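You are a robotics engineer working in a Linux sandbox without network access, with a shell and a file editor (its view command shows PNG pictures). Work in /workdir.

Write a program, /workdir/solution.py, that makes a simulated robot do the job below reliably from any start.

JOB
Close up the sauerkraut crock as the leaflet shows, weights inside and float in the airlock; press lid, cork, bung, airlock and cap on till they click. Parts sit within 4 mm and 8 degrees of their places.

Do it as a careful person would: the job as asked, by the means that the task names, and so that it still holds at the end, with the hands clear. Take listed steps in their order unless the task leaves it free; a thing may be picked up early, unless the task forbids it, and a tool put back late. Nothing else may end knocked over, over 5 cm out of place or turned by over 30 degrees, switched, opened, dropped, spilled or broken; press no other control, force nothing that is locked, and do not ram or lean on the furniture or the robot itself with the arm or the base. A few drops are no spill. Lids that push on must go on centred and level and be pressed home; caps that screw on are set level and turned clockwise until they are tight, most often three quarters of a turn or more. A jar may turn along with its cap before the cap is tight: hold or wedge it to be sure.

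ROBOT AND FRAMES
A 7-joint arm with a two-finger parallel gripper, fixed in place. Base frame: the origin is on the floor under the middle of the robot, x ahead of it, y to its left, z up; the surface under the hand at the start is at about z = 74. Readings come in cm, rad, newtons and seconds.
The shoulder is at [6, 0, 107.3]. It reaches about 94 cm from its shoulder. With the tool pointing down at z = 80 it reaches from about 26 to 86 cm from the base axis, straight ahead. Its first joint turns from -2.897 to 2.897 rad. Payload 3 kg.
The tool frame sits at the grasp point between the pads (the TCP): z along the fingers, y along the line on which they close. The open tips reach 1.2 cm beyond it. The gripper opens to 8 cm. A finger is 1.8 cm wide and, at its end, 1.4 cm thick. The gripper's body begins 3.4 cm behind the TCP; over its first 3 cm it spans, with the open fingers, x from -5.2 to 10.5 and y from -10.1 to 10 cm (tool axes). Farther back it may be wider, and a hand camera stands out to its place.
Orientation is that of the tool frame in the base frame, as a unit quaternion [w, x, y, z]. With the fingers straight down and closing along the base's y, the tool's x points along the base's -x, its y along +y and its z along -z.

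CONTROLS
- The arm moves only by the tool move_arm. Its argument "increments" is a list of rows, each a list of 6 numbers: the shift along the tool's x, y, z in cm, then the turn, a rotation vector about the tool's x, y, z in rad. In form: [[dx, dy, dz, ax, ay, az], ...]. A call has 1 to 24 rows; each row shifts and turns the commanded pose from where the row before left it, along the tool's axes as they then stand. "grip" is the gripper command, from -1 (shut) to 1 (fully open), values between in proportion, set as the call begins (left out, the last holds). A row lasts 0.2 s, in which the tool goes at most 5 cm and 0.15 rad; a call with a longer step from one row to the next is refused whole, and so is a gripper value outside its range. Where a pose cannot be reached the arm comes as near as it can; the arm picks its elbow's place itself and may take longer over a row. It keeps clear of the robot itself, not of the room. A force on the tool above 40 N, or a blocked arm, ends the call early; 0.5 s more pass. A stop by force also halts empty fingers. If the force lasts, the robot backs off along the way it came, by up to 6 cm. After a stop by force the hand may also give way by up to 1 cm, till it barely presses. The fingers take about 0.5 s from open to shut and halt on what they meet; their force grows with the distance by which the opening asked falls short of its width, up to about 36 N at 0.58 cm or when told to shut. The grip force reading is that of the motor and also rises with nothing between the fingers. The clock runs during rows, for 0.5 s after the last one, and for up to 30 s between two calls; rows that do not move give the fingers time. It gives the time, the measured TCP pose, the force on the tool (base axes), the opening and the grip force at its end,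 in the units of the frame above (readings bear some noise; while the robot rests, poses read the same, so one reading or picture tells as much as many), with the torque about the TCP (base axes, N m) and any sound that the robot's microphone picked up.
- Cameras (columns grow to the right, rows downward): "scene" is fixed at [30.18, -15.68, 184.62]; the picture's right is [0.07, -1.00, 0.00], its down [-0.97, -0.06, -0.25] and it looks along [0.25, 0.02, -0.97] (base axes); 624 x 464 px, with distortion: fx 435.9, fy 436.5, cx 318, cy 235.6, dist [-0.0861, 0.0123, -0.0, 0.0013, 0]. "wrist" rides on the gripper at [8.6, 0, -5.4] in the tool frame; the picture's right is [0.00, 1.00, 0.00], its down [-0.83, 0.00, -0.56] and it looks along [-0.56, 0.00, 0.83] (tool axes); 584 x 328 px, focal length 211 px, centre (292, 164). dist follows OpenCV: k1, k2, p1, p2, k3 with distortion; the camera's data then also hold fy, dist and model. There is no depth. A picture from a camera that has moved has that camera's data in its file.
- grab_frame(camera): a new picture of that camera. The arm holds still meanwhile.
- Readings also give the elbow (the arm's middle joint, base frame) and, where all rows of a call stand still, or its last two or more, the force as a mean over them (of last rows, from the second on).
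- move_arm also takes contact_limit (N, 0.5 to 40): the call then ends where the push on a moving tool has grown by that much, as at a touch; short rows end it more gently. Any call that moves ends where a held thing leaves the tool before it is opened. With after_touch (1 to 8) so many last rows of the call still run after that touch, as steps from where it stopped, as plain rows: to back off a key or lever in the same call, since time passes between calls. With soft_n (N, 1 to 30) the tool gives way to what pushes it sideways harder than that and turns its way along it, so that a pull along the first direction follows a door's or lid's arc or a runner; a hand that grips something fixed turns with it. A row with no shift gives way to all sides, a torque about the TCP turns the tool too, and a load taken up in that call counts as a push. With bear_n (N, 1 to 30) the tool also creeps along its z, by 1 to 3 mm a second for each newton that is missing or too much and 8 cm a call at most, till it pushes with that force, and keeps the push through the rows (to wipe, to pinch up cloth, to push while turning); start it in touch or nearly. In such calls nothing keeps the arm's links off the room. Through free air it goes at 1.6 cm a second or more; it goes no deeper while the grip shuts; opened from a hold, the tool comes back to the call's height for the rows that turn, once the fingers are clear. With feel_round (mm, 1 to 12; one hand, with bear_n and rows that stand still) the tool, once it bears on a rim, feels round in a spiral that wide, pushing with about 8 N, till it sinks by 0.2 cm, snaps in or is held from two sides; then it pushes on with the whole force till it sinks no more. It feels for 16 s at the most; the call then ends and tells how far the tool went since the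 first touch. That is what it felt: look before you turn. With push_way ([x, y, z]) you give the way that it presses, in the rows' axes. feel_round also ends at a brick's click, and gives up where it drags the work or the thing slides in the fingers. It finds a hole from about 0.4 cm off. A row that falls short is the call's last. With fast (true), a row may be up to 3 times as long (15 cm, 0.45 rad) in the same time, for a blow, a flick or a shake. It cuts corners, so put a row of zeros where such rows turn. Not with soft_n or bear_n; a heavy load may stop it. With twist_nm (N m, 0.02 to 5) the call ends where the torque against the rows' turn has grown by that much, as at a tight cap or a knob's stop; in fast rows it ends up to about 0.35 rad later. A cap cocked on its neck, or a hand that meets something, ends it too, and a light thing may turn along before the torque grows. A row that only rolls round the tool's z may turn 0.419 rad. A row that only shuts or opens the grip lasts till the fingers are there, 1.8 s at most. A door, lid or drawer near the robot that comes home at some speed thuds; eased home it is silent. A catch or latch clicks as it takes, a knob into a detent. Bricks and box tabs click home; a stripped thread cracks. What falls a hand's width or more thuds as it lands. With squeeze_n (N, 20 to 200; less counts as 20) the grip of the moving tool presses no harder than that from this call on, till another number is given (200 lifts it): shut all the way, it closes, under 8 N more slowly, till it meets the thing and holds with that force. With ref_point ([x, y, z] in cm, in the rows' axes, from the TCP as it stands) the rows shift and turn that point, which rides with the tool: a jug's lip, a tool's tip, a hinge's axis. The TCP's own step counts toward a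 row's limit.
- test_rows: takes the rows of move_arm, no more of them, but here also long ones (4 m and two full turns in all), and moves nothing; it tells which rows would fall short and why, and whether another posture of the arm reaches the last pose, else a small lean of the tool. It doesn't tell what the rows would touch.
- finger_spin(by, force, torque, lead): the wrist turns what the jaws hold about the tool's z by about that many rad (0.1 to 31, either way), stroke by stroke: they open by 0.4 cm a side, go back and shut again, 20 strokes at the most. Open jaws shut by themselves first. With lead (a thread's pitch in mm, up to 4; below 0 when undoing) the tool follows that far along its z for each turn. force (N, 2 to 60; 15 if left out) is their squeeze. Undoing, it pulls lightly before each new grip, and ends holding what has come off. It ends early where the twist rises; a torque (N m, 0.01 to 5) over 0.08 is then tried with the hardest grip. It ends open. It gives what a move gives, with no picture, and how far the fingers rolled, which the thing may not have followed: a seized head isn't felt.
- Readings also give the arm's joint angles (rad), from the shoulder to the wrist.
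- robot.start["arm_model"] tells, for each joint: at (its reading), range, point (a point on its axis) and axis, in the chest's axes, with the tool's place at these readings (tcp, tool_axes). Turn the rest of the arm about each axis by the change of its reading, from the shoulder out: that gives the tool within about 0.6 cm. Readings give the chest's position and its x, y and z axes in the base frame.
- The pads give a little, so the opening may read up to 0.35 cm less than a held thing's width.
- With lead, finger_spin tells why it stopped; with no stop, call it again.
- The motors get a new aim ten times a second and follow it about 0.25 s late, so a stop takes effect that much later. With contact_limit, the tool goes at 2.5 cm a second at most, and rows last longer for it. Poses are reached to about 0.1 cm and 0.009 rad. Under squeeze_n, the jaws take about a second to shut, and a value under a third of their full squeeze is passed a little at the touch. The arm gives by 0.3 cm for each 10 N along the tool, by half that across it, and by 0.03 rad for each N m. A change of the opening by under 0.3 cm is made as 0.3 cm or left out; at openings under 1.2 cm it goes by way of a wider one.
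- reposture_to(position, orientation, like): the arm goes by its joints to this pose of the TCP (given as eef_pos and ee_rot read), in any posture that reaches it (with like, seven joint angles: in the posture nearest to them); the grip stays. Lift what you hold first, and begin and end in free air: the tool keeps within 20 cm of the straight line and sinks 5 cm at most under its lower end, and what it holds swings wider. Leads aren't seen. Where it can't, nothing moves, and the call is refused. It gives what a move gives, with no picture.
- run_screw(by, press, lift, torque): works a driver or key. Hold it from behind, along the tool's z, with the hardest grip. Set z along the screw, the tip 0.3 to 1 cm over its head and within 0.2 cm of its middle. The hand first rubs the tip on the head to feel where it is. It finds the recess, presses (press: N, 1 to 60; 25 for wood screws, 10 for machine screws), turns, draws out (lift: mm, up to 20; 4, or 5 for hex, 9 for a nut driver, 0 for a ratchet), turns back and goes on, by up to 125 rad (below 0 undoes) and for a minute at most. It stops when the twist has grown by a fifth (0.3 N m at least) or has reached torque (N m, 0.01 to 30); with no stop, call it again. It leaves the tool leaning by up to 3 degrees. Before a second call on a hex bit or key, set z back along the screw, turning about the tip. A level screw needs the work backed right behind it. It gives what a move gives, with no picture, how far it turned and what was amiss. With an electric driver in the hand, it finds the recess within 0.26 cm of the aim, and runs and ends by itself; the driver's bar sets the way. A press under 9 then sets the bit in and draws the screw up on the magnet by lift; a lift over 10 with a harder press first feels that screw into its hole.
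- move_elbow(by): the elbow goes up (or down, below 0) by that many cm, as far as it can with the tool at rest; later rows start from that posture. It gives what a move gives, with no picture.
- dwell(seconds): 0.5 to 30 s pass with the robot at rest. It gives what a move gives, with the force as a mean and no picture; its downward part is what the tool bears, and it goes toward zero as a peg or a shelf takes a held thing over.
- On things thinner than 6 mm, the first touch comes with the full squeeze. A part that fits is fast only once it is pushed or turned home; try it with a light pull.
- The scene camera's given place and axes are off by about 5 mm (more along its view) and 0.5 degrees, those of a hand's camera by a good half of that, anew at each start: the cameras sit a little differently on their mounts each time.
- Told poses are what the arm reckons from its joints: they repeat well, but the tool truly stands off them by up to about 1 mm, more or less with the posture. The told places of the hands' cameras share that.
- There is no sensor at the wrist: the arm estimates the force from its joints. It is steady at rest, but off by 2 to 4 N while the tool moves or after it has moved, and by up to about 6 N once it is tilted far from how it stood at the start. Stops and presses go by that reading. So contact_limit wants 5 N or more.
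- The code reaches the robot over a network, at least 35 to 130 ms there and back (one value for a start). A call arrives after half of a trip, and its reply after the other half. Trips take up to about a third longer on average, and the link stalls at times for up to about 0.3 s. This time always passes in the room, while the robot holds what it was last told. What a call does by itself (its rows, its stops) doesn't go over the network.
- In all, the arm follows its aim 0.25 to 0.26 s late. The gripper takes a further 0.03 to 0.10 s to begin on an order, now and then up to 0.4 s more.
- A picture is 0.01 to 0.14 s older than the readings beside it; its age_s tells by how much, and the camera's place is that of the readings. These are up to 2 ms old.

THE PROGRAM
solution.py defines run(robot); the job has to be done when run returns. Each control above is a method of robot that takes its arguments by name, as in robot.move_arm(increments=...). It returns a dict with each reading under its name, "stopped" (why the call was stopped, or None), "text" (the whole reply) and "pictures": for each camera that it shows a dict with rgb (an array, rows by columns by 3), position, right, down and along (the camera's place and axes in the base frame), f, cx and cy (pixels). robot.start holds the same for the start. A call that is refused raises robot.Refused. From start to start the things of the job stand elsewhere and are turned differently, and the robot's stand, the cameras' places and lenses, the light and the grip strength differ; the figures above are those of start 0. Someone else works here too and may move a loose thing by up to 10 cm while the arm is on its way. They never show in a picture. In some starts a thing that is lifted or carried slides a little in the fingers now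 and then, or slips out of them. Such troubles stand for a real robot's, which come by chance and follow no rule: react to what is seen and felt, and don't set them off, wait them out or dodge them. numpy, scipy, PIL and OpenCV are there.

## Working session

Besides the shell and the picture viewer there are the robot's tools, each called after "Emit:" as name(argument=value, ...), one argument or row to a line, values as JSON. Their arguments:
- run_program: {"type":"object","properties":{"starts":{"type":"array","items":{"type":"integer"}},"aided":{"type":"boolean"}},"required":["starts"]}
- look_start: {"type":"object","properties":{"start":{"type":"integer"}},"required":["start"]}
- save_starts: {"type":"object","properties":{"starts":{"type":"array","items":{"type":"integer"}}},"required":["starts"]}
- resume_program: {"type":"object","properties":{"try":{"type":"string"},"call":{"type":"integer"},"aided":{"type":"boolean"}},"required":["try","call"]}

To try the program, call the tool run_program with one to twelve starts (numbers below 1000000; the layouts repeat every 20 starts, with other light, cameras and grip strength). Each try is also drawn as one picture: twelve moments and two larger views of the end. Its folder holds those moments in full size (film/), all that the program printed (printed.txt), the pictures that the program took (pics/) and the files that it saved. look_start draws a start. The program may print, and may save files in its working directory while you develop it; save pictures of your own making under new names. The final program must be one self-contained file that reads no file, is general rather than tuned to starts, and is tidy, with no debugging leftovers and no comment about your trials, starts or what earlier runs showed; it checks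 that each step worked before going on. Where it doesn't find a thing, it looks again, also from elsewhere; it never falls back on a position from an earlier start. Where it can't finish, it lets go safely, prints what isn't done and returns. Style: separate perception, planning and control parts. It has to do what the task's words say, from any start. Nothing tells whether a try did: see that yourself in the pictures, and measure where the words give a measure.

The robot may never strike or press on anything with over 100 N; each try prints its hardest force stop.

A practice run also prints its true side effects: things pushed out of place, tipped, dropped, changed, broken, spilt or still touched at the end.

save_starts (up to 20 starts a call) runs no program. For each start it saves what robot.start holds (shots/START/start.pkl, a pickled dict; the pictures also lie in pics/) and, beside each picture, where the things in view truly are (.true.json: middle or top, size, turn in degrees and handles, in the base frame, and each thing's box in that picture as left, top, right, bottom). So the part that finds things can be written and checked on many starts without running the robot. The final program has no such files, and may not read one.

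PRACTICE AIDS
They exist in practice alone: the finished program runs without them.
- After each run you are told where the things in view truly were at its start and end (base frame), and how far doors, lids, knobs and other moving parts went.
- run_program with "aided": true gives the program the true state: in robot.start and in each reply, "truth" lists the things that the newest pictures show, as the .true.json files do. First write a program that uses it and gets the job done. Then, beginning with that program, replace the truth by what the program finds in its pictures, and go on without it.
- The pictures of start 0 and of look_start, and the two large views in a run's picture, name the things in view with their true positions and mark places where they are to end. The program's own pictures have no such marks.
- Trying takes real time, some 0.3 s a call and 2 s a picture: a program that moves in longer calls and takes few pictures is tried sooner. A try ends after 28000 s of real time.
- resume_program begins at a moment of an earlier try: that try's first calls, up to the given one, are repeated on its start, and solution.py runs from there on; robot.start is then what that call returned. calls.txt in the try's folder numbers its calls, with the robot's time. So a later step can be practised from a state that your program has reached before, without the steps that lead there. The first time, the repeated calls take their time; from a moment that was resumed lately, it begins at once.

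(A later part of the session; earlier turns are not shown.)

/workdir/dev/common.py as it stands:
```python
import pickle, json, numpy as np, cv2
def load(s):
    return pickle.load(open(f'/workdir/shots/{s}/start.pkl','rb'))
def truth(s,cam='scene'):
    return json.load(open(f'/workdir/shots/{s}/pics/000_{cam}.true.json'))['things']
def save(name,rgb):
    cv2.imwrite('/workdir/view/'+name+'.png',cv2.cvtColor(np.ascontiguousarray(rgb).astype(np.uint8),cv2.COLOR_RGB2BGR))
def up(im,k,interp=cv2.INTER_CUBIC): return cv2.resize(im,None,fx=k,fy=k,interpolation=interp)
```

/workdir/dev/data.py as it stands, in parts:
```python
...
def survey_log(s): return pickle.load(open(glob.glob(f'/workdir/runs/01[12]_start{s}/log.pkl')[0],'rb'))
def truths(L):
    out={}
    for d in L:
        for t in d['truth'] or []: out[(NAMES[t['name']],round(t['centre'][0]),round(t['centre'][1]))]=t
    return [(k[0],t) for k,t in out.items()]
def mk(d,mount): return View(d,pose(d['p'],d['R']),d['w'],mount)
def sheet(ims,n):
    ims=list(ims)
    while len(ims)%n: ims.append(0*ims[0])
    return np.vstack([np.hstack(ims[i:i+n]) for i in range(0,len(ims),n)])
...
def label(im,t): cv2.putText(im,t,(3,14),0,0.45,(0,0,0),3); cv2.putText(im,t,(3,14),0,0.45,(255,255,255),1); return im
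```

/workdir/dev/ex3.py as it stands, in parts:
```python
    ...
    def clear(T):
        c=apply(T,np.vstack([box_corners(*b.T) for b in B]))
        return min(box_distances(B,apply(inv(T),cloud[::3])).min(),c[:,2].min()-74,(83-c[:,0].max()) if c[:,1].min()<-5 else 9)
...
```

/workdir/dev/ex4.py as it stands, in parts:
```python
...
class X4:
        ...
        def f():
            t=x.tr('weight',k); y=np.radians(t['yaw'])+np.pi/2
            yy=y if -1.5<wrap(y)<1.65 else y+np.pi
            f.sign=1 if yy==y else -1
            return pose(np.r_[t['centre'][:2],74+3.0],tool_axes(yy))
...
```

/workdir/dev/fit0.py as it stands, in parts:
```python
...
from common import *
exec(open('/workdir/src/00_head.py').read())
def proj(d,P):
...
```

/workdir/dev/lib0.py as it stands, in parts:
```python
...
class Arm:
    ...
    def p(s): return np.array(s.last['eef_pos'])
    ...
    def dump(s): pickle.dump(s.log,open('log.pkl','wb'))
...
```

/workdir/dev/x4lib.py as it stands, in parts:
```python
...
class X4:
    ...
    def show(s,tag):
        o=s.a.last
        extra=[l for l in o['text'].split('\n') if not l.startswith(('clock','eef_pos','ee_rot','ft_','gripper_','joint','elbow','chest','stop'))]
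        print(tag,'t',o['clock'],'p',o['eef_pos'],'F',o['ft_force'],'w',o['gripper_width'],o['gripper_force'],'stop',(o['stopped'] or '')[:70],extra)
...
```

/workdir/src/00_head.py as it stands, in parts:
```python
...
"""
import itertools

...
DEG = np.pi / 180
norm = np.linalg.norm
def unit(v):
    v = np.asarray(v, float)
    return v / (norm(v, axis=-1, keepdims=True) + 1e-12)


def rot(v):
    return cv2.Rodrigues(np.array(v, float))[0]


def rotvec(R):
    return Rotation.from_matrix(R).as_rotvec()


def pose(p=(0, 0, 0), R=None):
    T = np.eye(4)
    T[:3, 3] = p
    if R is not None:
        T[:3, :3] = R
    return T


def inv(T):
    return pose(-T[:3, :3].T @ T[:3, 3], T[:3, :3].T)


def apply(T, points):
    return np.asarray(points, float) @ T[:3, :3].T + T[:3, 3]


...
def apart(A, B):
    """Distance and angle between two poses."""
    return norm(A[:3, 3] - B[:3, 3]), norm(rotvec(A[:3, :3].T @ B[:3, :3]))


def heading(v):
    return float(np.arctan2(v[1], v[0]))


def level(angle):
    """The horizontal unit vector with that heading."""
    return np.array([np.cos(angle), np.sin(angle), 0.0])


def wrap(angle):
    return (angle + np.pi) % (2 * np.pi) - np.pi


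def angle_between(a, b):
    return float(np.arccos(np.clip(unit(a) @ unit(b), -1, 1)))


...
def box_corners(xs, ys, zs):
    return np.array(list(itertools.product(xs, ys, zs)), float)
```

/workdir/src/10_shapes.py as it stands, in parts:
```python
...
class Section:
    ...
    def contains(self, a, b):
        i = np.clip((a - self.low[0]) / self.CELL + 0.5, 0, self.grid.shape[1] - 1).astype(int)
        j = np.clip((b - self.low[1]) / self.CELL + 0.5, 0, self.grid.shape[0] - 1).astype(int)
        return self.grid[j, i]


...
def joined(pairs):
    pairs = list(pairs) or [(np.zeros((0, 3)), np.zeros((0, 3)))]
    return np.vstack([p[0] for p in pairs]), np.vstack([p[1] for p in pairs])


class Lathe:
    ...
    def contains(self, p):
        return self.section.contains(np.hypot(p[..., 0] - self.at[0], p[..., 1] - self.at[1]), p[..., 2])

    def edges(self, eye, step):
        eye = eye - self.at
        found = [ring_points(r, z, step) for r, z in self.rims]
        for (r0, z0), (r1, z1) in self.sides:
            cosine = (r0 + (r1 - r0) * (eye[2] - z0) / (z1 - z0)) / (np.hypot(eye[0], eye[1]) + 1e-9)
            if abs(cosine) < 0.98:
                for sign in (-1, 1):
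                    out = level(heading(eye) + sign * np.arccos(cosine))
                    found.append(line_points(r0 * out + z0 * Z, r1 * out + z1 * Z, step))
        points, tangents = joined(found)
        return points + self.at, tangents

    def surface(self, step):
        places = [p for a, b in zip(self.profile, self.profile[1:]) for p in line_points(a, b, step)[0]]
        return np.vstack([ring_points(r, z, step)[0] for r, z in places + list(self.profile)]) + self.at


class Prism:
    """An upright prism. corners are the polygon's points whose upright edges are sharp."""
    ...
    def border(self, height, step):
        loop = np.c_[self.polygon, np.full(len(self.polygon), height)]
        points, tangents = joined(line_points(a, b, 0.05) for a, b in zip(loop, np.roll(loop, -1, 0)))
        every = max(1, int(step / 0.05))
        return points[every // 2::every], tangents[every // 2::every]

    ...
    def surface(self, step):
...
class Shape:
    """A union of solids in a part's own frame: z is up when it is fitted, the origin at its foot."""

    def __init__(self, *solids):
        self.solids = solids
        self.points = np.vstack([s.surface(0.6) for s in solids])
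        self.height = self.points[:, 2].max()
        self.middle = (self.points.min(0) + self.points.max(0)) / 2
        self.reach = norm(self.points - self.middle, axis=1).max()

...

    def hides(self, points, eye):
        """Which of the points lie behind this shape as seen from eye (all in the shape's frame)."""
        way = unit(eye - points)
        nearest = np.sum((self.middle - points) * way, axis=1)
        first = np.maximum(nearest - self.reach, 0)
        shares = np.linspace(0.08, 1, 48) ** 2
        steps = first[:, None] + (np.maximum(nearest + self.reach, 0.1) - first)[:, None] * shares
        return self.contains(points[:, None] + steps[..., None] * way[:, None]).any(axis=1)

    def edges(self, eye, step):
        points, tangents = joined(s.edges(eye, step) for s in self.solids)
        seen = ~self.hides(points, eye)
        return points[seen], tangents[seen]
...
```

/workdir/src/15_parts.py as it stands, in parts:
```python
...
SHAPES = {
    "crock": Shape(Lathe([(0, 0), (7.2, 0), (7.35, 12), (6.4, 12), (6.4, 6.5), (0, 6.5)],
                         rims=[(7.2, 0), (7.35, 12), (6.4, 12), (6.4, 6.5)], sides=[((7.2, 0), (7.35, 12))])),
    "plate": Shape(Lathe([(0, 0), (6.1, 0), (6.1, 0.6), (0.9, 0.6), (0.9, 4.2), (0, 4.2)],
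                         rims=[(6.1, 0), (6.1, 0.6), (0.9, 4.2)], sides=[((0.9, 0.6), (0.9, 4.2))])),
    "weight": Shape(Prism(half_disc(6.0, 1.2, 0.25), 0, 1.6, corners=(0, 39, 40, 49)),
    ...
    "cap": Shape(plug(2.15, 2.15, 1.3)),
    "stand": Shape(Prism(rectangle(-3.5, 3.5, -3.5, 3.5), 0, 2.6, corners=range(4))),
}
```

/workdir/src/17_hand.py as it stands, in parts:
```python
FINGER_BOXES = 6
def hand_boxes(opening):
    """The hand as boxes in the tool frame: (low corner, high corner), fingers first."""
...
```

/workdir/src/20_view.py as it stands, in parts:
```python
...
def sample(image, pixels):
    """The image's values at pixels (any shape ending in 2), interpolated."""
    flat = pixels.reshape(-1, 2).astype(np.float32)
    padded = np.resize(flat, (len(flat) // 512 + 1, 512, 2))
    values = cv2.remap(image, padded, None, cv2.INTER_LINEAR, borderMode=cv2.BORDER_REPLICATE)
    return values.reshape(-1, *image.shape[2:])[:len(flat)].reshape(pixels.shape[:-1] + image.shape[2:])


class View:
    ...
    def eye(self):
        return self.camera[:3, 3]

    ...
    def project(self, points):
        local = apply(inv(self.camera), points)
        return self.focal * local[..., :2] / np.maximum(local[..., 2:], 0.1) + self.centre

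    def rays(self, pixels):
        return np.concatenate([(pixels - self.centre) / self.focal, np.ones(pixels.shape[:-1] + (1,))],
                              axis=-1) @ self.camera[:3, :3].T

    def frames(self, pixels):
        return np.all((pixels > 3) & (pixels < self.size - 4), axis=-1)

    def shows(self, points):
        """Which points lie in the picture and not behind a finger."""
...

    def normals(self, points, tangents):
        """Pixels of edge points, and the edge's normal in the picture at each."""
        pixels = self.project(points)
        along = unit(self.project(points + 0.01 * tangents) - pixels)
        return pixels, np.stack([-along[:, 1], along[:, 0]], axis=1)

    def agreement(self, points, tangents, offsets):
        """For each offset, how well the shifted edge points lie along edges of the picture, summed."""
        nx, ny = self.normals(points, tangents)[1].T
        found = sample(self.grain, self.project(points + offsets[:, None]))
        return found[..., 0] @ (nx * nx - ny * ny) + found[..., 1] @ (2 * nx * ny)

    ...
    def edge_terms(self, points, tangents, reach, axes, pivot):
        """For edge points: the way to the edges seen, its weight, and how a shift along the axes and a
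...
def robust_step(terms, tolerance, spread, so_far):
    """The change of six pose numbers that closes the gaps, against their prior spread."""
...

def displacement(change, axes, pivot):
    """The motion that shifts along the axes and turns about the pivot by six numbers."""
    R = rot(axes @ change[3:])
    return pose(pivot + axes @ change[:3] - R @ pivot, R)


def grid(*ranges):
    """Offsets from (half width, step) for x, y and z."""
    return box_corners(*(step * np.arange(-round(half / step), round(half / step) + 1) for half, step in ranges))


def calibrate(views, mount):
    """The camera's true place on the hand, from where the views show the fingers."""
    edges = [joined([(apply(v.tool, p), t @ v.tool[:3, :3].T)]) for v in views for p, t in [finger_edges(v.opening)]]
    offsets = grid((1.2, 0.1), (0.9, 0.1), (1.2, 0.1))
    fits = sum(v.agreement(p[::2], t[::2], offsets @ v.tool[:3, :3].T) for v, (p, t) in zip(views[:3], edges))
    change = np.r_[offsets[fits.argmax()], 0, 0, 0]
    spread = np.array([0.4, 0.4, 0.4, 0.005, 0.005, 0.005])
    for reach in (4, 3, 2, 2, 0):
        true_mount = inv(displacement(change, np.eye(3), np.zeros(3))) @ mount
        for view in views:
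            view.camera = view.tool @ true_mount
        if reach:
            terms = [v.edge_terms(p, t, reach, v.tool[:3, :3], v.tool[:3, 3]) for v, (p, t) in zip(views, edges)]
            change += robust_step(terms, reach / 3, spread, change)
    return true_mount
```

```bash
cd /workdir && python - <<'E'
s=open('src/10_shapes.py').read()
old=s[s.index("    def hides(self, points, eye):"):s.index("    def edges(self, eye, step):\n        points, tangents = joined(s.edges")]
new='''    def hides(self, points, eye):
        """Which of the points lie behind this shape as seen from eye (all in the shape's frame)."""
        way = unit(eye - points)
        nearest = np.sum((self.middle - points) * way, axis=1)
        chord = self.reach ** 2 - np.sum((points + nearest[:, None] * way - self.middle) ** 2, axis=1)
        first, last = (np.maximum(nearest + side * np.sqrt(np.maximum(chord, 0)), 0) for side in (-1, 1))
        hidden = last > first
        steps = first[hidden, None] + (last - first)[hidden, None] * np.linspace(0.08, 1, 48) ** 2
        hidden[hidden] = self.contains(points[hidden, None] + steps[..., None] * way[hidden, None]).any(axis=1)
        return hidden

'''
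s=s.replace(old,new)
s=s.replace('''    def __init__(self, *solids):
        self.solids = solids
        self.points = np.vstack([s.surface(0.6) for s in solids])''','''    def __init__(self, *solids, step=0.6):
        self.solids = solids
        self.points = np.vstack([s.surface(step) for s in solids])''')
open('src/10_shapes.py','w').write(s)
s=open('src/15_parts.py').read()
s=s.replace('''corners=range(4))),
}''','''corners=range(4))),
    "leaflet": Shape(Prism([(-9.65, 0), (9.65, 0), (5.45, 26.5)], -21, 21, corners=(0, 2)), step=1.0),
}

# Each part's colour against the table's: brightness, red over green, green over blue (logarithms).
TINTS = {"crock": (0.2, -0.33, -0.08), "plate": (0.67, -0.33, -0.29), "weight": (-0.45, 0.1, -0.05),
         "lid": (0.5, -0.19, -0.08), "cork": (0.2, -0.05, 0.01), "bung": (-0.4, 0.67, -0.04),
         "airlock": (0.35, -0.38, -0.3), "float": (0.72, -0.33, -0.29), "cap": (-0.15, 0.97, -0.24),
         "stand": (-0.45, 0.03, -0.12)}


def lying(kind, slope, height):
    """A round part on its side, its top toward x and its middle at that height over the origin."""
    R = rot((np.pi / 2 - slope) * Y)
    return pose(height * Z - R @ SHAPES[kind].middle, R)


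def standing(kind):
    return pose(-SHAPES[kind].middle * [1, 1, 0])


# The ways in which each kind can rest on a table at height 0, the usual one first.
RESTS = {kind: [standing(kind)] for kind in SHAPES}
RESTS["leaflet"] = [pose(R=rot(np.pi / 2 * X))]
RESTS["cork"].insert(0, lying("cork", 5 * DEG, 0.93))
RESTS["airlock"].insert(0, lying("airlock", 0, 1.8))
RESTS["bung"].append(lying("bung", 4 * DEG, 1.2))
RESTS["float"].append(lying("float", 0, 1.1))
TURNS_LOOK_ALIKE = {"crock", "plate", "cork", "bung", "airlock", "float", "cap"}


class Thing:
    """A part of some kind at a pose."""

    def __init__(self, kind, at):
        self.kind, self.shape, self.pose = kind, SHAPES[kind], at
        self.middle = apply(at, self.shape.middle)

    def moved(self, motion):
        return Thing(self.kind, motion @ self.pose)

    def turned(self, angle):
        return self.moved(displacement(np.r_[0, 0, 0, 0, 0, angle], np.eye(3), self.middle))

    @property
    def points(self):
        return apply(self.pose, self.shape.points)

    @property
    def has_heading(self):
        return self.kind not in TURNS_LOOK_ALIKE or abs(self.pose[2, 2]) < 0.98

    def hides(self, points, eye):
        back = inv(self.pose)
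        return self.shape.hides(apply(back, points), apply(back, eye))''')
open('src/15_parts.py','w').write(s)
s=open('src/20_view.py').read()
i=s.index('def displacement'); j=s.index('def grid(')
open('src/00_head.py','a').write('\n'+s[i:j]+s[j:s.index('def calibrate')])
s=s[:i]+s[s.index('def calibrate'):]
open('src/20_view.py','w').write(s)
E
cat > src/25_fit.py <<'E'

ON_TABLE = np.array([2.0, 2.0, 0.05, 0.0, 0.0, 0.5])


def unhidden(points, view, others):
    shown = view.shows(points)
    for other in others:
        shown[shown] = ~other.hides(points[shown], view.eye)
    return shown


def seen_edges(thing, view, others, spacing=2.5):
    """Points, about spacing pixels apart, on those edges of the thing that the view can show."""
    step = spacing * norm(thing.middle - view.eye) / view.focal
    points, tangents = thing.shape.edges(apply(inv(thing.pose), view.eye), step)
    points, tangents = apply(thing.pose, points), tangents @ thing.pose[:3, :3].T
    shown = unhidden(points, view, others)
    return points[shown], tangents[shown]


def clearest(thing, views, others, most):
    """The views that show most of the thing, nearest first."""
    points = thing.points[::max(1, len(thing.shape.points) // 60)]
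    shares = np.array([unhidden(points, view, others).mean() for view in views])
    merit = shares ** 2 / np.array([norm(view.eye - thing.middle) for view in views])
    return [views[i] for i in np.argsort(-merit)[:most] if shares[i] > 0.3]


def scan(thing, views, others, offsets, angles=(0.0,)):
    """The thing shifted by that offset and turned by that angle at which its edges fit best."""
    best, best_fit = thing, -1.0
    for angle in angles:
        turned = thing.turned(angle)
        edges = [seen_edges(turned, view, others, 3.5) for view in views]
        fits = sum((v.agreement(p, t, offsets) for v, (p, t) in zip(views, edges) if len(p)), np.zeros(len(offsets)))
        fits /= sum(len(p) for p, _ in edges) + 10
        if fits.max() > best_fit:
            best, best_fit = turned.moved(pose(offsets[fits.argmax()])), fits.max()
    return best


def refine(thing, views, others, spread=ON_TABLE, axes=np.eye(3), prior=None, reaches=(3, 2, 2)):
    """The thing drawn onto the edges in the views; spread is how far it may lie from prior."""
    prior = prior or thing
    for reach in reaches:
        edges = [(view, *seen_edges(thing, view, others)) for view in views]
        terms = [view.edge_terms(p, t, reach, axes, thing.middle) for view, p, t in edges if len(p)]
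        if terms:
            turn = rotvec(thing.pose[:3, :3] @ prior.pose[:3, :3].T)
            so_far = np.r_[(thing.middle - prior.middle) @ axes, turn @ axes] * (spread > 0)
            thing = thing.moved(displacement(robust_step(terms, reach / 3, spread, so_far), axes, thing.middle))
    return thing


def support(thing, views, others):
    """How well the views bear out the thing's edges, from about 0 to 1."""
    edges = [seen_edges(thing, view, others) for view in views]
    total = sum(v.agreement(p, t, np.zeros((1, 3)))[0] for v, (p, t) in zip(views, edges) if len(p))
    return total / (sum(len(p) for p, _ in edges) + 10)

E
cat > src/30_find.py <<'E'

# ======================================================================================
# Perception: finding things on the table
# ======================================================================================

TABLE = 74.0
TABLE_SPREAD = np.array([0.15, 0.035, 0.05])


def table_hue(views):
    """The commonest strong hue in the views."""
    hues = np.vstack([view.colour[::4, ::4, 1:].reshape(-1, 2) for view in views])
    counts, *borders = np.histogram2d(*hues.T, bins=100, range=[(-1, 1)] * 2, weights=np.sum(hues ** 2, axis=1))
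    peak = np.unravel_index(ndimage.gaussian_filter(counts, 1.0).argmax(), counts.shape)
    rough = np.array([border[i] + 0.01 for border, i in zip(borders, peak)])
    return np.median(hues[norm(hues - rough, axis=1) < 0.08], axis=0)


def table_colour(view, hue):
    """The table's colour in one view."""
    colours = view.colour[::4, ::4].reshape(-1, 3)
    alike = norm(colours[:, 1:] - hue, axis=1) < 0.06
    return np.r_[np.median(colours[alike if alike.any() else slice(None), 0]), hue]


def outline(thing, view):
    """The thing's convex outline in a view, in pixels."""
    points = thing.points
    ahead = apply(inv(view.camera), points)[:, 2] > 2
    return cv2.convexHull(np.round(view.project(points[ahead])).astype(np.int32)) if ahead.any() else None


class TopView:
    """A part of the table from above, put together from views."""

    CELL = 0.4

    def __init__(self, views, hue, middle, half_width):
        self.views, self.tables = views, [table_colour(view, hue) for view in views]
        steps = np.arange(-half_width, half_width, self.CELL)
        self.cells = np.dstack(np.meshgrid(middle[0] + steps, middle[1] + steps, [TABLE], indexing="ij"))

    def layers(self, height, others):
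        """For each view the colours against the table's at that height over the cells, and their weight."""
        points = self.cells + height * Z
        for view, table in zip(self.views, self.tables):
            free = view.past_fingers.copy()
            for hull in (outline(other, view) for other in others):
                if hull is not None:
                    cv2.polylines(cv2.fillConvexPoly(free, hull, 0), [hull], True, 0, 3)
            pixels = view.project(points)
            weight = sample(free, pixels) * view.frames(pixels) / np.sum((points - view.eye) ** 2, axis=2) ** 2
            yield sample(view.colour, pixels) - table, weight

    def bare(self):
        """The cells at which some view shows the table's own colour."""
        shown = [(weight > 0) & (norm(colour[..., 1:] / TABLE_SPREAD[1:], axis=2) < 2.5)
                 for colour, weight in self.layers(0, [])]
        return ndimage.binary_opening(ndimage.binary_closing(np.any(shown, axis=0)), iterations=2)

    def blobs(self, thing, others, allowed, most):
        """Places where a patch of the thing's colour and size stands out, the clearest first."""
        points = thing.points
        height = 0.85 * points[:, 2].max() - 0.85 * TABLE if thing.kind == "crock" else thing.middle[2] - TABLE
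        tint = np.array(TINTS[thing.kind]) / TABLE_SPREAD
        total, weights = 0, 1e-15
        for colour, weight in self.layers(height, others):
            share = (colour / TABLE_SPREAD) @ tint / (tint @ tint)
            total, weights = total + weight * np.clip(np.minimum(share, 3 - share), -0.5, 1.2), weights + weight
        seen = (weights > 1e-12).astype(float)
        radius = np.sqrt(cv2.contourArea(cv2.convexHull(points[:, :2].astype(np.float32))) / np.pi) / self.CELL
        inner, outer = (ndimage.gaussian_filter(total / weights, share * radius)
                        / (ndimage.gaussian_filter(seen, share * radius) + 0.1) for share in (0.55, 1.3))
        contrast = (inner - outer) * seen
        peaks = (contrast == ndimage.maximum_filter(contrast, int(2 * radius) | 1)) & (contrast > 0.04) & allowed
        return self.cells[peaks][np.argsort(-contrast[peaks])[:most]]


def hull_of(cells):
    return cv2.convexHull(cells[:, :2].astype(np.float32))[:, 0]


def depth_within(hull, points):
    """How far points lie inside a convex polygon (below 0 outside)."""
    along = unit(np.roll(hull, -1, axis=0) - hull)
    inward = along[:, ::-1] * [-1, 1]
    return (points[..., :2] @ inward.T - np.sum(hull * inward, axis=1)).min(axis=-1)


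def find_table(top):
    """The outline of the largest stretch of bare table."""
    labels, count = ndimage.label(top.bare())
    if not count:
        return None
    cells = top.cells[labels == np.bincount(labels[labels > 0]).argmax()]
    return cv2.approxPolyDP(hull_of(cells), 1.0, True)[:, 0]


def find_leaflet(top, shoulder):
    """The leaflet, by its straight foot with bare table ahead of it and beside it; or None."""
    bare, best_fit, best = top.bare().astype(np.float32), 0.6, None
    steps = np.arange(-64, 65) * top.CELL
    places = np.dstack(np.meshgrid(steps, steps, [0], indexing="ij"))
    for yaw in np.arange(-np.pi, np.pi, 3 * DEG):
        deep, wide = places @ level(yaw), np.abs(places @ level(yaw + np.pi / 2))
        paper = (deep > 0) & (deep < 3) & (wide < 21)
        ahead, beside = (deep < 0) & (deep > -2) & (wide < 21), (np.abs(deep - 1) < 2) & (np.abs(wide - 22) < 1)
        kernel = 0.6 * ahead / ahead.sum() + 0.4 * beside / beside.sum() - paper / paper.sum()
        fits = cv2.filter2D(bare, -1, kernel, borderType=cv2.BORDER_CONSTANT)
        fits *= unit(top.cells - shoulder) @ level(yaw) > 0.4
        if fits.max() > best_fit:
            foot = top.cells.reshape(-1, 3)[fits.argmax()]
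            best_fit, best = fits.max(), pose(foot + 9.65 * level(yaw), rot(yaw * Z)) @ RESTS["leaflet"][0]
    return None if best is None else refine(Thing("leaflet", best), top.views, [], reaches=(5, 3))


def tint_error(thing, top, views, others):
    """How far the colour on the thing's surface is from that of its kind, in the view that comes closest."""
    errors = [np.inf]
    for view in views:
        points = thing.points[::max(1, len(thing.shape.points) // 150)]
        points = points[unhidden(points, view, others + [thing])]
        if len(points):
            pixels = view.project(0.85 * points + 0.15 * thing.middle)
            tint = np.median(sample(view.colour, pixels), axis=0) - top.tables[top.views.index(view)]
            wanted = np.array(TINTS[thing.kind])
            errors.append(norm((tint - wanted) / (TABLE_SPREAD * [1.5, 1, 1] + 0.2 * np.abs(wanted))))
    return min(errors)


def find(kind, top, others, allowed):
    """The best match for a thing of that kind in the top view, and its support."""
    best, best_fit = None, 0.0
    for rest in RESTS[kind]:
        for place in top.blobs(Thing(kind, pose(TABLE * Z) @ rest), others, allowed, 4):
            thing = Thing(kind, pose(place) @ rest)
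            views = clearest(thing, top.views, others, 3)
            half = 0.8 + 0.2 * thing.shape.reach
            angles = np.arange(0, 2 * np.pi, min(0.26, 0.9 / thing.shape.reach)) if thing.has_heading else [0.0]
            thing = scan(thing, views, others, grid((half, 0.3), (half, 0.3), (0, 1)), angles)
            thing = refine(thing, views, others)
            fit = support(thing, views, others)
            LOG.append((kind, thing, fit, tint_error(thing, top, views, others)))
            if fit > best_fit and LOG[-1][3] < 4:
                best, best_fit = thing, fit
    return best, best_fit

LOG = []
E
python - <<'E'
s=open('/workdir/src/20_view.py').read()
s=s.replace('''    def normals(self''','''    @functools.cached_property
    def past_fingers(self):
        """A mask of the pixels that no finger covers."""
        mask = np.ones(self.rgb.shape[:2], np.float32)
        for box in hand_boxes(self.opening)[:FINGER_BOXES]:
            corners = self.project(apply(self.tool, box_corners(*(box + [[-0.15], [0.15]]).T)))
            cv2.fillConvexPoly(mask, cv2.convexHull(np.round(corners).astype(np.int32)), 0)
        return mask

    def normals(self''')
i=s.index('    def rays('); j=s.index('    def frames(')
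s=s[:i]+s[j:]
open('/workdir/src/20_view.py','w').write(s)
s=open('/workdir/src/00_head.py').read()
s=s.replace('import itertools','import functools\nimport itertools')
open('/workdir/src/00_head.py','w').write(s)
E
sed -i 's/np.dstack(np.meshgrid(middle\[0\] + steps, middle\[1\] + steps, \[TABLE\], indexing="ij"))/box_corners(middle[0] + steps, middle[1] + steps, [TABLE]).reshape(len(steps), -1, 3)/; s/np.dstack(np.meshgrid(steps, steps, \[0\], indexing="ij"))/box_corners(steps, steps, [0]).reshape(len(steps), -1, 3)/' src/30_find.py
cat > dev/top0.py <<'E'
from data import *
GT=pickle.load(open('gt.pkl','rb')); ims=[]
for s in range(20):
    L=survey_log(s); V=[mk(d,GT[s][0]) for d in L if d['tag'] in('start','survey')]
    t0=time.time(); hue=table_hue(V); top=TopView(V,hue,(40,15),85); b=top.bare(); t1=time.time(); hull=find_table(top); lf=find_leaflet(top,np.array([6,0,107.3]))
    tr=[t for n,t in truths(L) if n=='leaflet']
    print(s,table_hue(V[:1]),hue,round(t1-t0,1),round(time.time()-t1,1),None if lf is None else (lf.middle,round(np.degrees(heading(lf.pose[:3,0])))-90,round(support(lf,V,[]),2)),tr and (tr[0]['centre'],tr[0]['yaw']))
    im=np.dstack([b*180]*3).astype('u1'); f=lambda p:np.round((p[...,:2]-top.cells[0,0,:2])/top.CELL).astype(np.int32)[...,::-1]
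    cv2.polylines(im,[f(hull)],True,(255,0,0))
    if lf: cv2.polylines(im,[f(hull_of(lf.points))],True,(0,255,0))
    ims.append(label(cv2.resize(im[::-1,::-1],(370,370)).copy(),str(s)))
save('t',sheet(ims,5))
E
cd dev; python top0.py
```

```text
0 [0.406 0.347] [0.414 0.35 ] 0.3 2.3 (array([ 93.686, -34.198,  87.42 ]), -95, np.float64(0.82)) ([93.5, -34.2, 87.3], -95.0)
1 [0.411 0.333] [0.407 0.333] 0.3 2.1 (array([84.053, 55.94 , 87.319]), -46, np.float64(0.73)) ([84.3, 55.9, 87.3], -46.0)
2 [0.326 0.331] [0.33  0.331] 0.3 2.1 (array([ 93.239, -22.066,  87.379]), -90, np.float64(0.82)) ([93.1, -22.3, 87.3], -90.0)
3 [0.385 0.343] [0.387 0.347] 0.3 2.2 (array([ 90.725, -23.068,  87.505]), -84, np.float64(0.73)) ([90.9, -23.1, 87.3], -84.0)
4 [0.435 0.387] [0.43  0.381] 0.3 2.1 (array([94.286, -4.789, 87.416]), -81, np.float64(0.85)) ([94.2, -4.8, 87.3], -81.0)
5 [0.43 0.36] [0.427 0.354] 0.3 2.3 (array([ 92.605, -25.384,  87.443]), -98, np.float64(0.85)) ([92.4, -25.4, 87.3], -98.0)
6 [0.425 0.313] [0.454 0.349] 0.3 2.2 (array([89.379, 52.023, 87.445]), -39, np.float64(0.82)) ([89.5, 52.0, 87.3], -39.0)
7 [0.417 0.415] [0.414 0.414] 0.3 2.2 (array([ 92.267, -20.279,  87.398]), -91, np.float64(0.81)) ([92.3, -20.4, 87.3], -91.0)
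8 [0.32  0.307] [0.336 0.322] 0.3 2.1 (array([ 93.042, -33.089,  87.334]), -86, np.float64(0.71)) ([93.0, -33.1, 87.3], -86.0)
9 [0.333 0.326] [0.346 0.337] 0.3 2.2 (array([ 91.025, -18.15 ,  87.482]), -87, np.float64(0.82)) ([91.0, -18.2, 87.3], -87.0)
10 [0.388 0.341] [0.393 0.346] 0.3 2.1 (array([98.855, 35.296, 87.439]), -41, np.float64(0.82)) ([98.9, 35.0, 87.3], -41.0)
11 [0.455 0.377] [0.454 0.375] 0.3 2.3 (array([ 93.942, -15.914,  87.526]), -87, np.float64(0.78)) ([93.8, -16.0, 87.3], -87.0)
12 [0.356 0.358] [0.352 0.352] 0.3 2.2 (array([ 93.54 , -21.249,  87.177]), -99, np.float64(0.63)) ([93.2, -20.5, 87.3], -99.0)
13 [0.382 0.384] [0.385 0.387] 0.3 2.3 (array([ 94.095, -20.454,  87.385]), -98, np.float64(0.85)) ([94.1, -20.3, 87.3], -97.0)
14 [0.428 0.357] [0.435 0.36 ] 0.3 2.1 (array([ 91.87 , -34.653,  87.376]), -90, np.float64(0.84)) ([91.9, -34.8, 87.3], -90.0)
15 [0.402 0.382] [0.404 0.38 ] 0.3 2.0 (array([93.666, 45.73 , 87.282]), -43, np.float64(0.81)) ([93.8, 45.6, 87.3], -43.0)
16 [0.391 0.339] [0.394 0.342] 0.3 2.2 (array([ 92.558, -31.139,  87.26 ]), -83, np.float64(0.77)) ([92.5, -31.3, 87.3], -83.0)
17 [0.391 0.343] [0.394 0.343] 0.3 2.2 (array([ 96.592, -30.889,  87.454]), -93, np.float64(0.85)) ([96.5, -30.7, 87.3], -92.0)
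18 [0.403 0.373] [0.401 0.37 ] 0.3 2.2 (array([ 94.105, -18.956,  87.496]), -91, np.float64(0.86)) ([93.9, -19.0, 87.3], -91.0)
19 [0.394 0.348] [0.395 0.349] 0.3 2.1 (array([ 93.233, -16.534,  87.486]), -91, np.float64(0.82)) ([93.2, -16.6, 87.3], -91.0)
```

View /workdir/view/t.png

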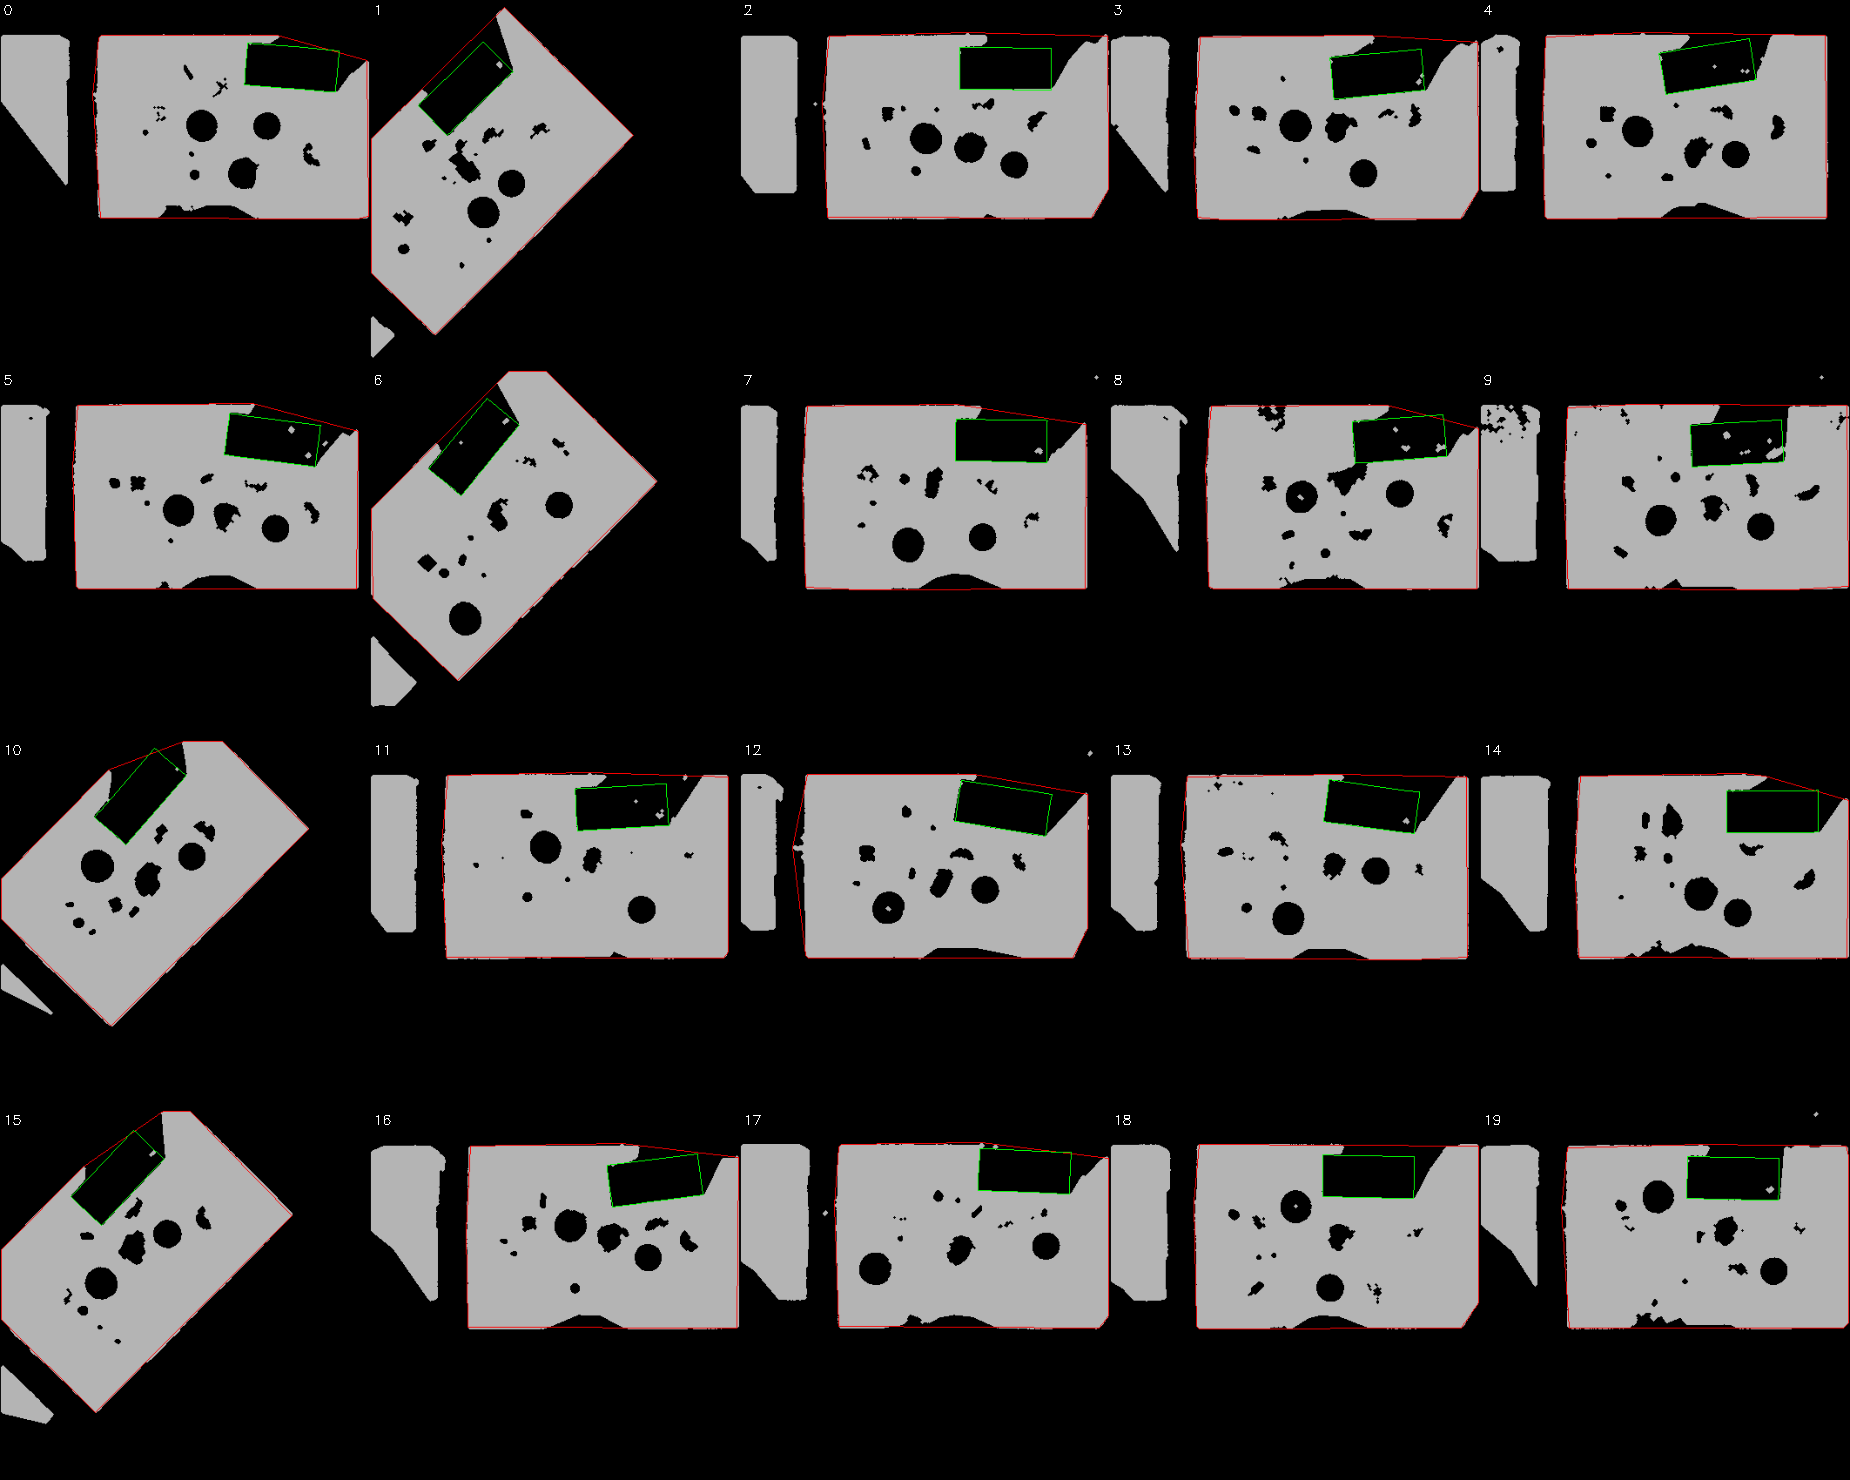

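```bash
cd /workdir/dev && cat > det0.py <<'E'
from data import *
import data
cv2.setNumThreads(1)
GT=pickle.load(open('gt.pkl','rb')); ims=[]
ORDER=['crock','lid','plate','stand','weight','weight','airlock','cap','bung','float','cork']
def err(t,th):
    c=[Thing(n,T) for n,T in th if n==t.kind]; g=min(c,key=lambda g:norm(g.middle-t.middle))
    a=angle_between(g.pose[:3,2],t.pose[:3,2]) if t.kind in TURNS_LOOK_ALIKE else apart(g.pose,t.pose)[1]
    if t.kind=='stand': a=abs(wrap(4*a))/4
    return norm(g.middle-t.middle),np.degrees(a)
res=[]
for s in map(int,sys.argv[2:]):
    L=survey_log(s); V=[mk(d,GT[s][0]) for d in L if d['tag'] in('start','survey')]
    t0=time.time(); top=TopView(V,table_hue(V),(40,15),85); hull=find_table(top); others=[find_leaflet(top,np.array([6,0,107.3]))]
    allowed=depth_within(hull,top.cells)>2; line=''
    for k in ORDER:
        LOG.clear(); t,f=find(k,top,others,allowed)
        for i,(kk,tt,ff,te) in enumerate(LOG): res.append((s,k,i,*err(tt,GT[s][1]),ff,te))
        if t is None: line+=f' {k}:NONE'; continue
        e=err(t,GT[s][1]); others.append(t)
        if e[0]>.3 or e[1]>6: line+=f' {k}:{e[0]:.1f}cm/{e[1]:.0f}deg({f:.2f})'
    print(s,round(time.time()-t0),line,flush=True)
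pickle.dump(res,open(sys.argv[1],'wb'))
E
cat > det1.py <<'E'
import pickle,numpy as np
R=pickle.load(open('/tmp/a.pkl','rb'))+pickle.load(open('/tmp/b.pkl','rb'))
np.set_printoptions(precision=2,suppress=True,linewidth=220)
for k in dict.fromkeys(r[1] for r in R):
    a=np.array([(r[0],)+r[2:] for r in R if r[1]==k]); good=(a[:,2]<.5)&(a[:,3]<12); far=a[:,2]>3; mid=~good&~far
    g=a[good]; b=a[far]; b=b[np.argsort(-b[:,4])[:5]]; m=a[mid]; m=m[np.argsort(-m[:,4])[:3]]
    print(k,'n',len(g),'rank max',g[:,1].max(),'err',np.percentile(g[:,2],[50,100]),'deg',np.percentile(g[:,3],[50,100]),'fit',np.percentile(g[:,4],[0,10,50]),'tint',np.percentile(g[:,5],[50,90,100]))
    print('     false',b[:,4],b[:,5],'  wrong pose',m[:,4])
E
export OMP_NUM_THREADS=1 OPENBLAS_NUM_THREADS=1; python det0.py /tmp/a.pkl 0 1 2 3 4 5 6 7 8 9 & python det0.py /tmp/b.pkl 10 11 12 13 14 15 16 17 18 19; wait; python det1.py
```

```text
0 19  weight:34.0cm/61deg(0.30)
10 19 
1 18 
11 18  cork:0.1cm/168deg(0.41)
2 17 
12 17  cork:0.4cm/166deg(0.28)
3 17  lid:0.3cm/0deg(0.85)
13 18  weight:40.5cm/111deg(0.18)
4 18 
14 18 
5 17 
15 17  weight:32.2cm/63deg(0.11)
6 17  cork:0.1cm/168deg(0.38)
16 16 
7 18 
17 17 
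8 18  cork:0.2cm/170deg(0.39)
18 19 
19 16 
9 18 
crock n 20 rank max 0.0 err [0.09 0.24] deg [0. 0.] fit [0.68 0.74 0.78] tint [0.63 1.01 1.1 ]
     false [0.21 0.21 0.13 0.13 0.13] [1.75 1.55 2.91 2.55 2.45]   wrong pose []
lid n 20 rank max 1.0 err [0.09 0.31] deg [0.06 0.44] fit [0.83 0.83 0.85] tint [0.31 0.48 0.59]
     false [0.28 0.25 0.25 0.25 0.23] [3.79 4.13 3.87 3.92 3.84]   wrong pose []
plate n 20 rank max 0.0 err [0.1  0.28] deg [0. 0.] fit [0.77 0.78 0.79] tint [0.23 0.45 0.53]
     false [0.38 0.23 0.19 0.18 0.16] [1.67 3.79 4.31 3.61 4.25]   wrong pose []
stand n 20 rank max 0.0 err [0.13 0.25] deg [0.09 0.22] fit [0.57 0.6  0.66] tint [0.32 0.58 0.81]
     false [0.26 0.24 0.23 0.22 0.22] [1.47 0.99 1.43 1.42 1.08]   wrong pose []
weight n 54 rank max 2.0 err [0.1  0.26] deg [0.2  0.98] fit [0.38 0.41 0.49] tint [0.42 0.76 1.15]
     false [0.33 0.3  0.27 0.27 0.19] [2.5  2.63 2.24 2.24 2.12]   wrong pose []
airlock n 20 rank max 4.0 err [0.12 0.27] deg [0.52 3.18] fit [0.55 0.57 0.61] tint [0.3  0.52 0.67]
     false [0.32 0.27 0.26 0.25 0.25] [0.87 1.01 0.44 1.35 1.03]   wrong pose [0.26 0.22 0.21]
cap n 20 rank max 0.0 err [0.09 0.26] deg [0. 0.] fit [0.79 0.82 0.85] tint [0.48 0.94 1.04]
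     false [0.44 0.37 0.36 0.35 0.34] [2.8  2.74 2.82 2.86 2.85]   wrong pose []
bung n 20 rank max 0.0 err [0.11 0.26] deg [0. 0.] fit [0.75 0.79 0.81] tint [0.46 0.79 1.23]
     false [0.3  0.28 0.25 0.22 0.21] [4.12 4.85 4.03 4.08 5.99]   wrong pose [0.49 0.45 0.45]
float n 20 rank max 0.0 err [0.12 0.28] deg [0. 0.] fit [0.77 0.79 0.81] tint [0.17 0.35 1.02]
     false [0.37 0.36 0.35 0.34 0.33] [2.03 3.52 3.7  0.92 3.64]   wrong pose [0.52 0.4  0.37]
cork n 16 rank max 0.0 err [0.12 0.3 ] deg [1.59 3.45] fit [0.38 0.43 0.48] tint [0.47 0.87 1.34]
     false [0.65 0.61 0.6  0.55 0.44] [6.71 7.79 9.54 6.55 6.02]   wrong pose [0.41 0.39 0.38]
```

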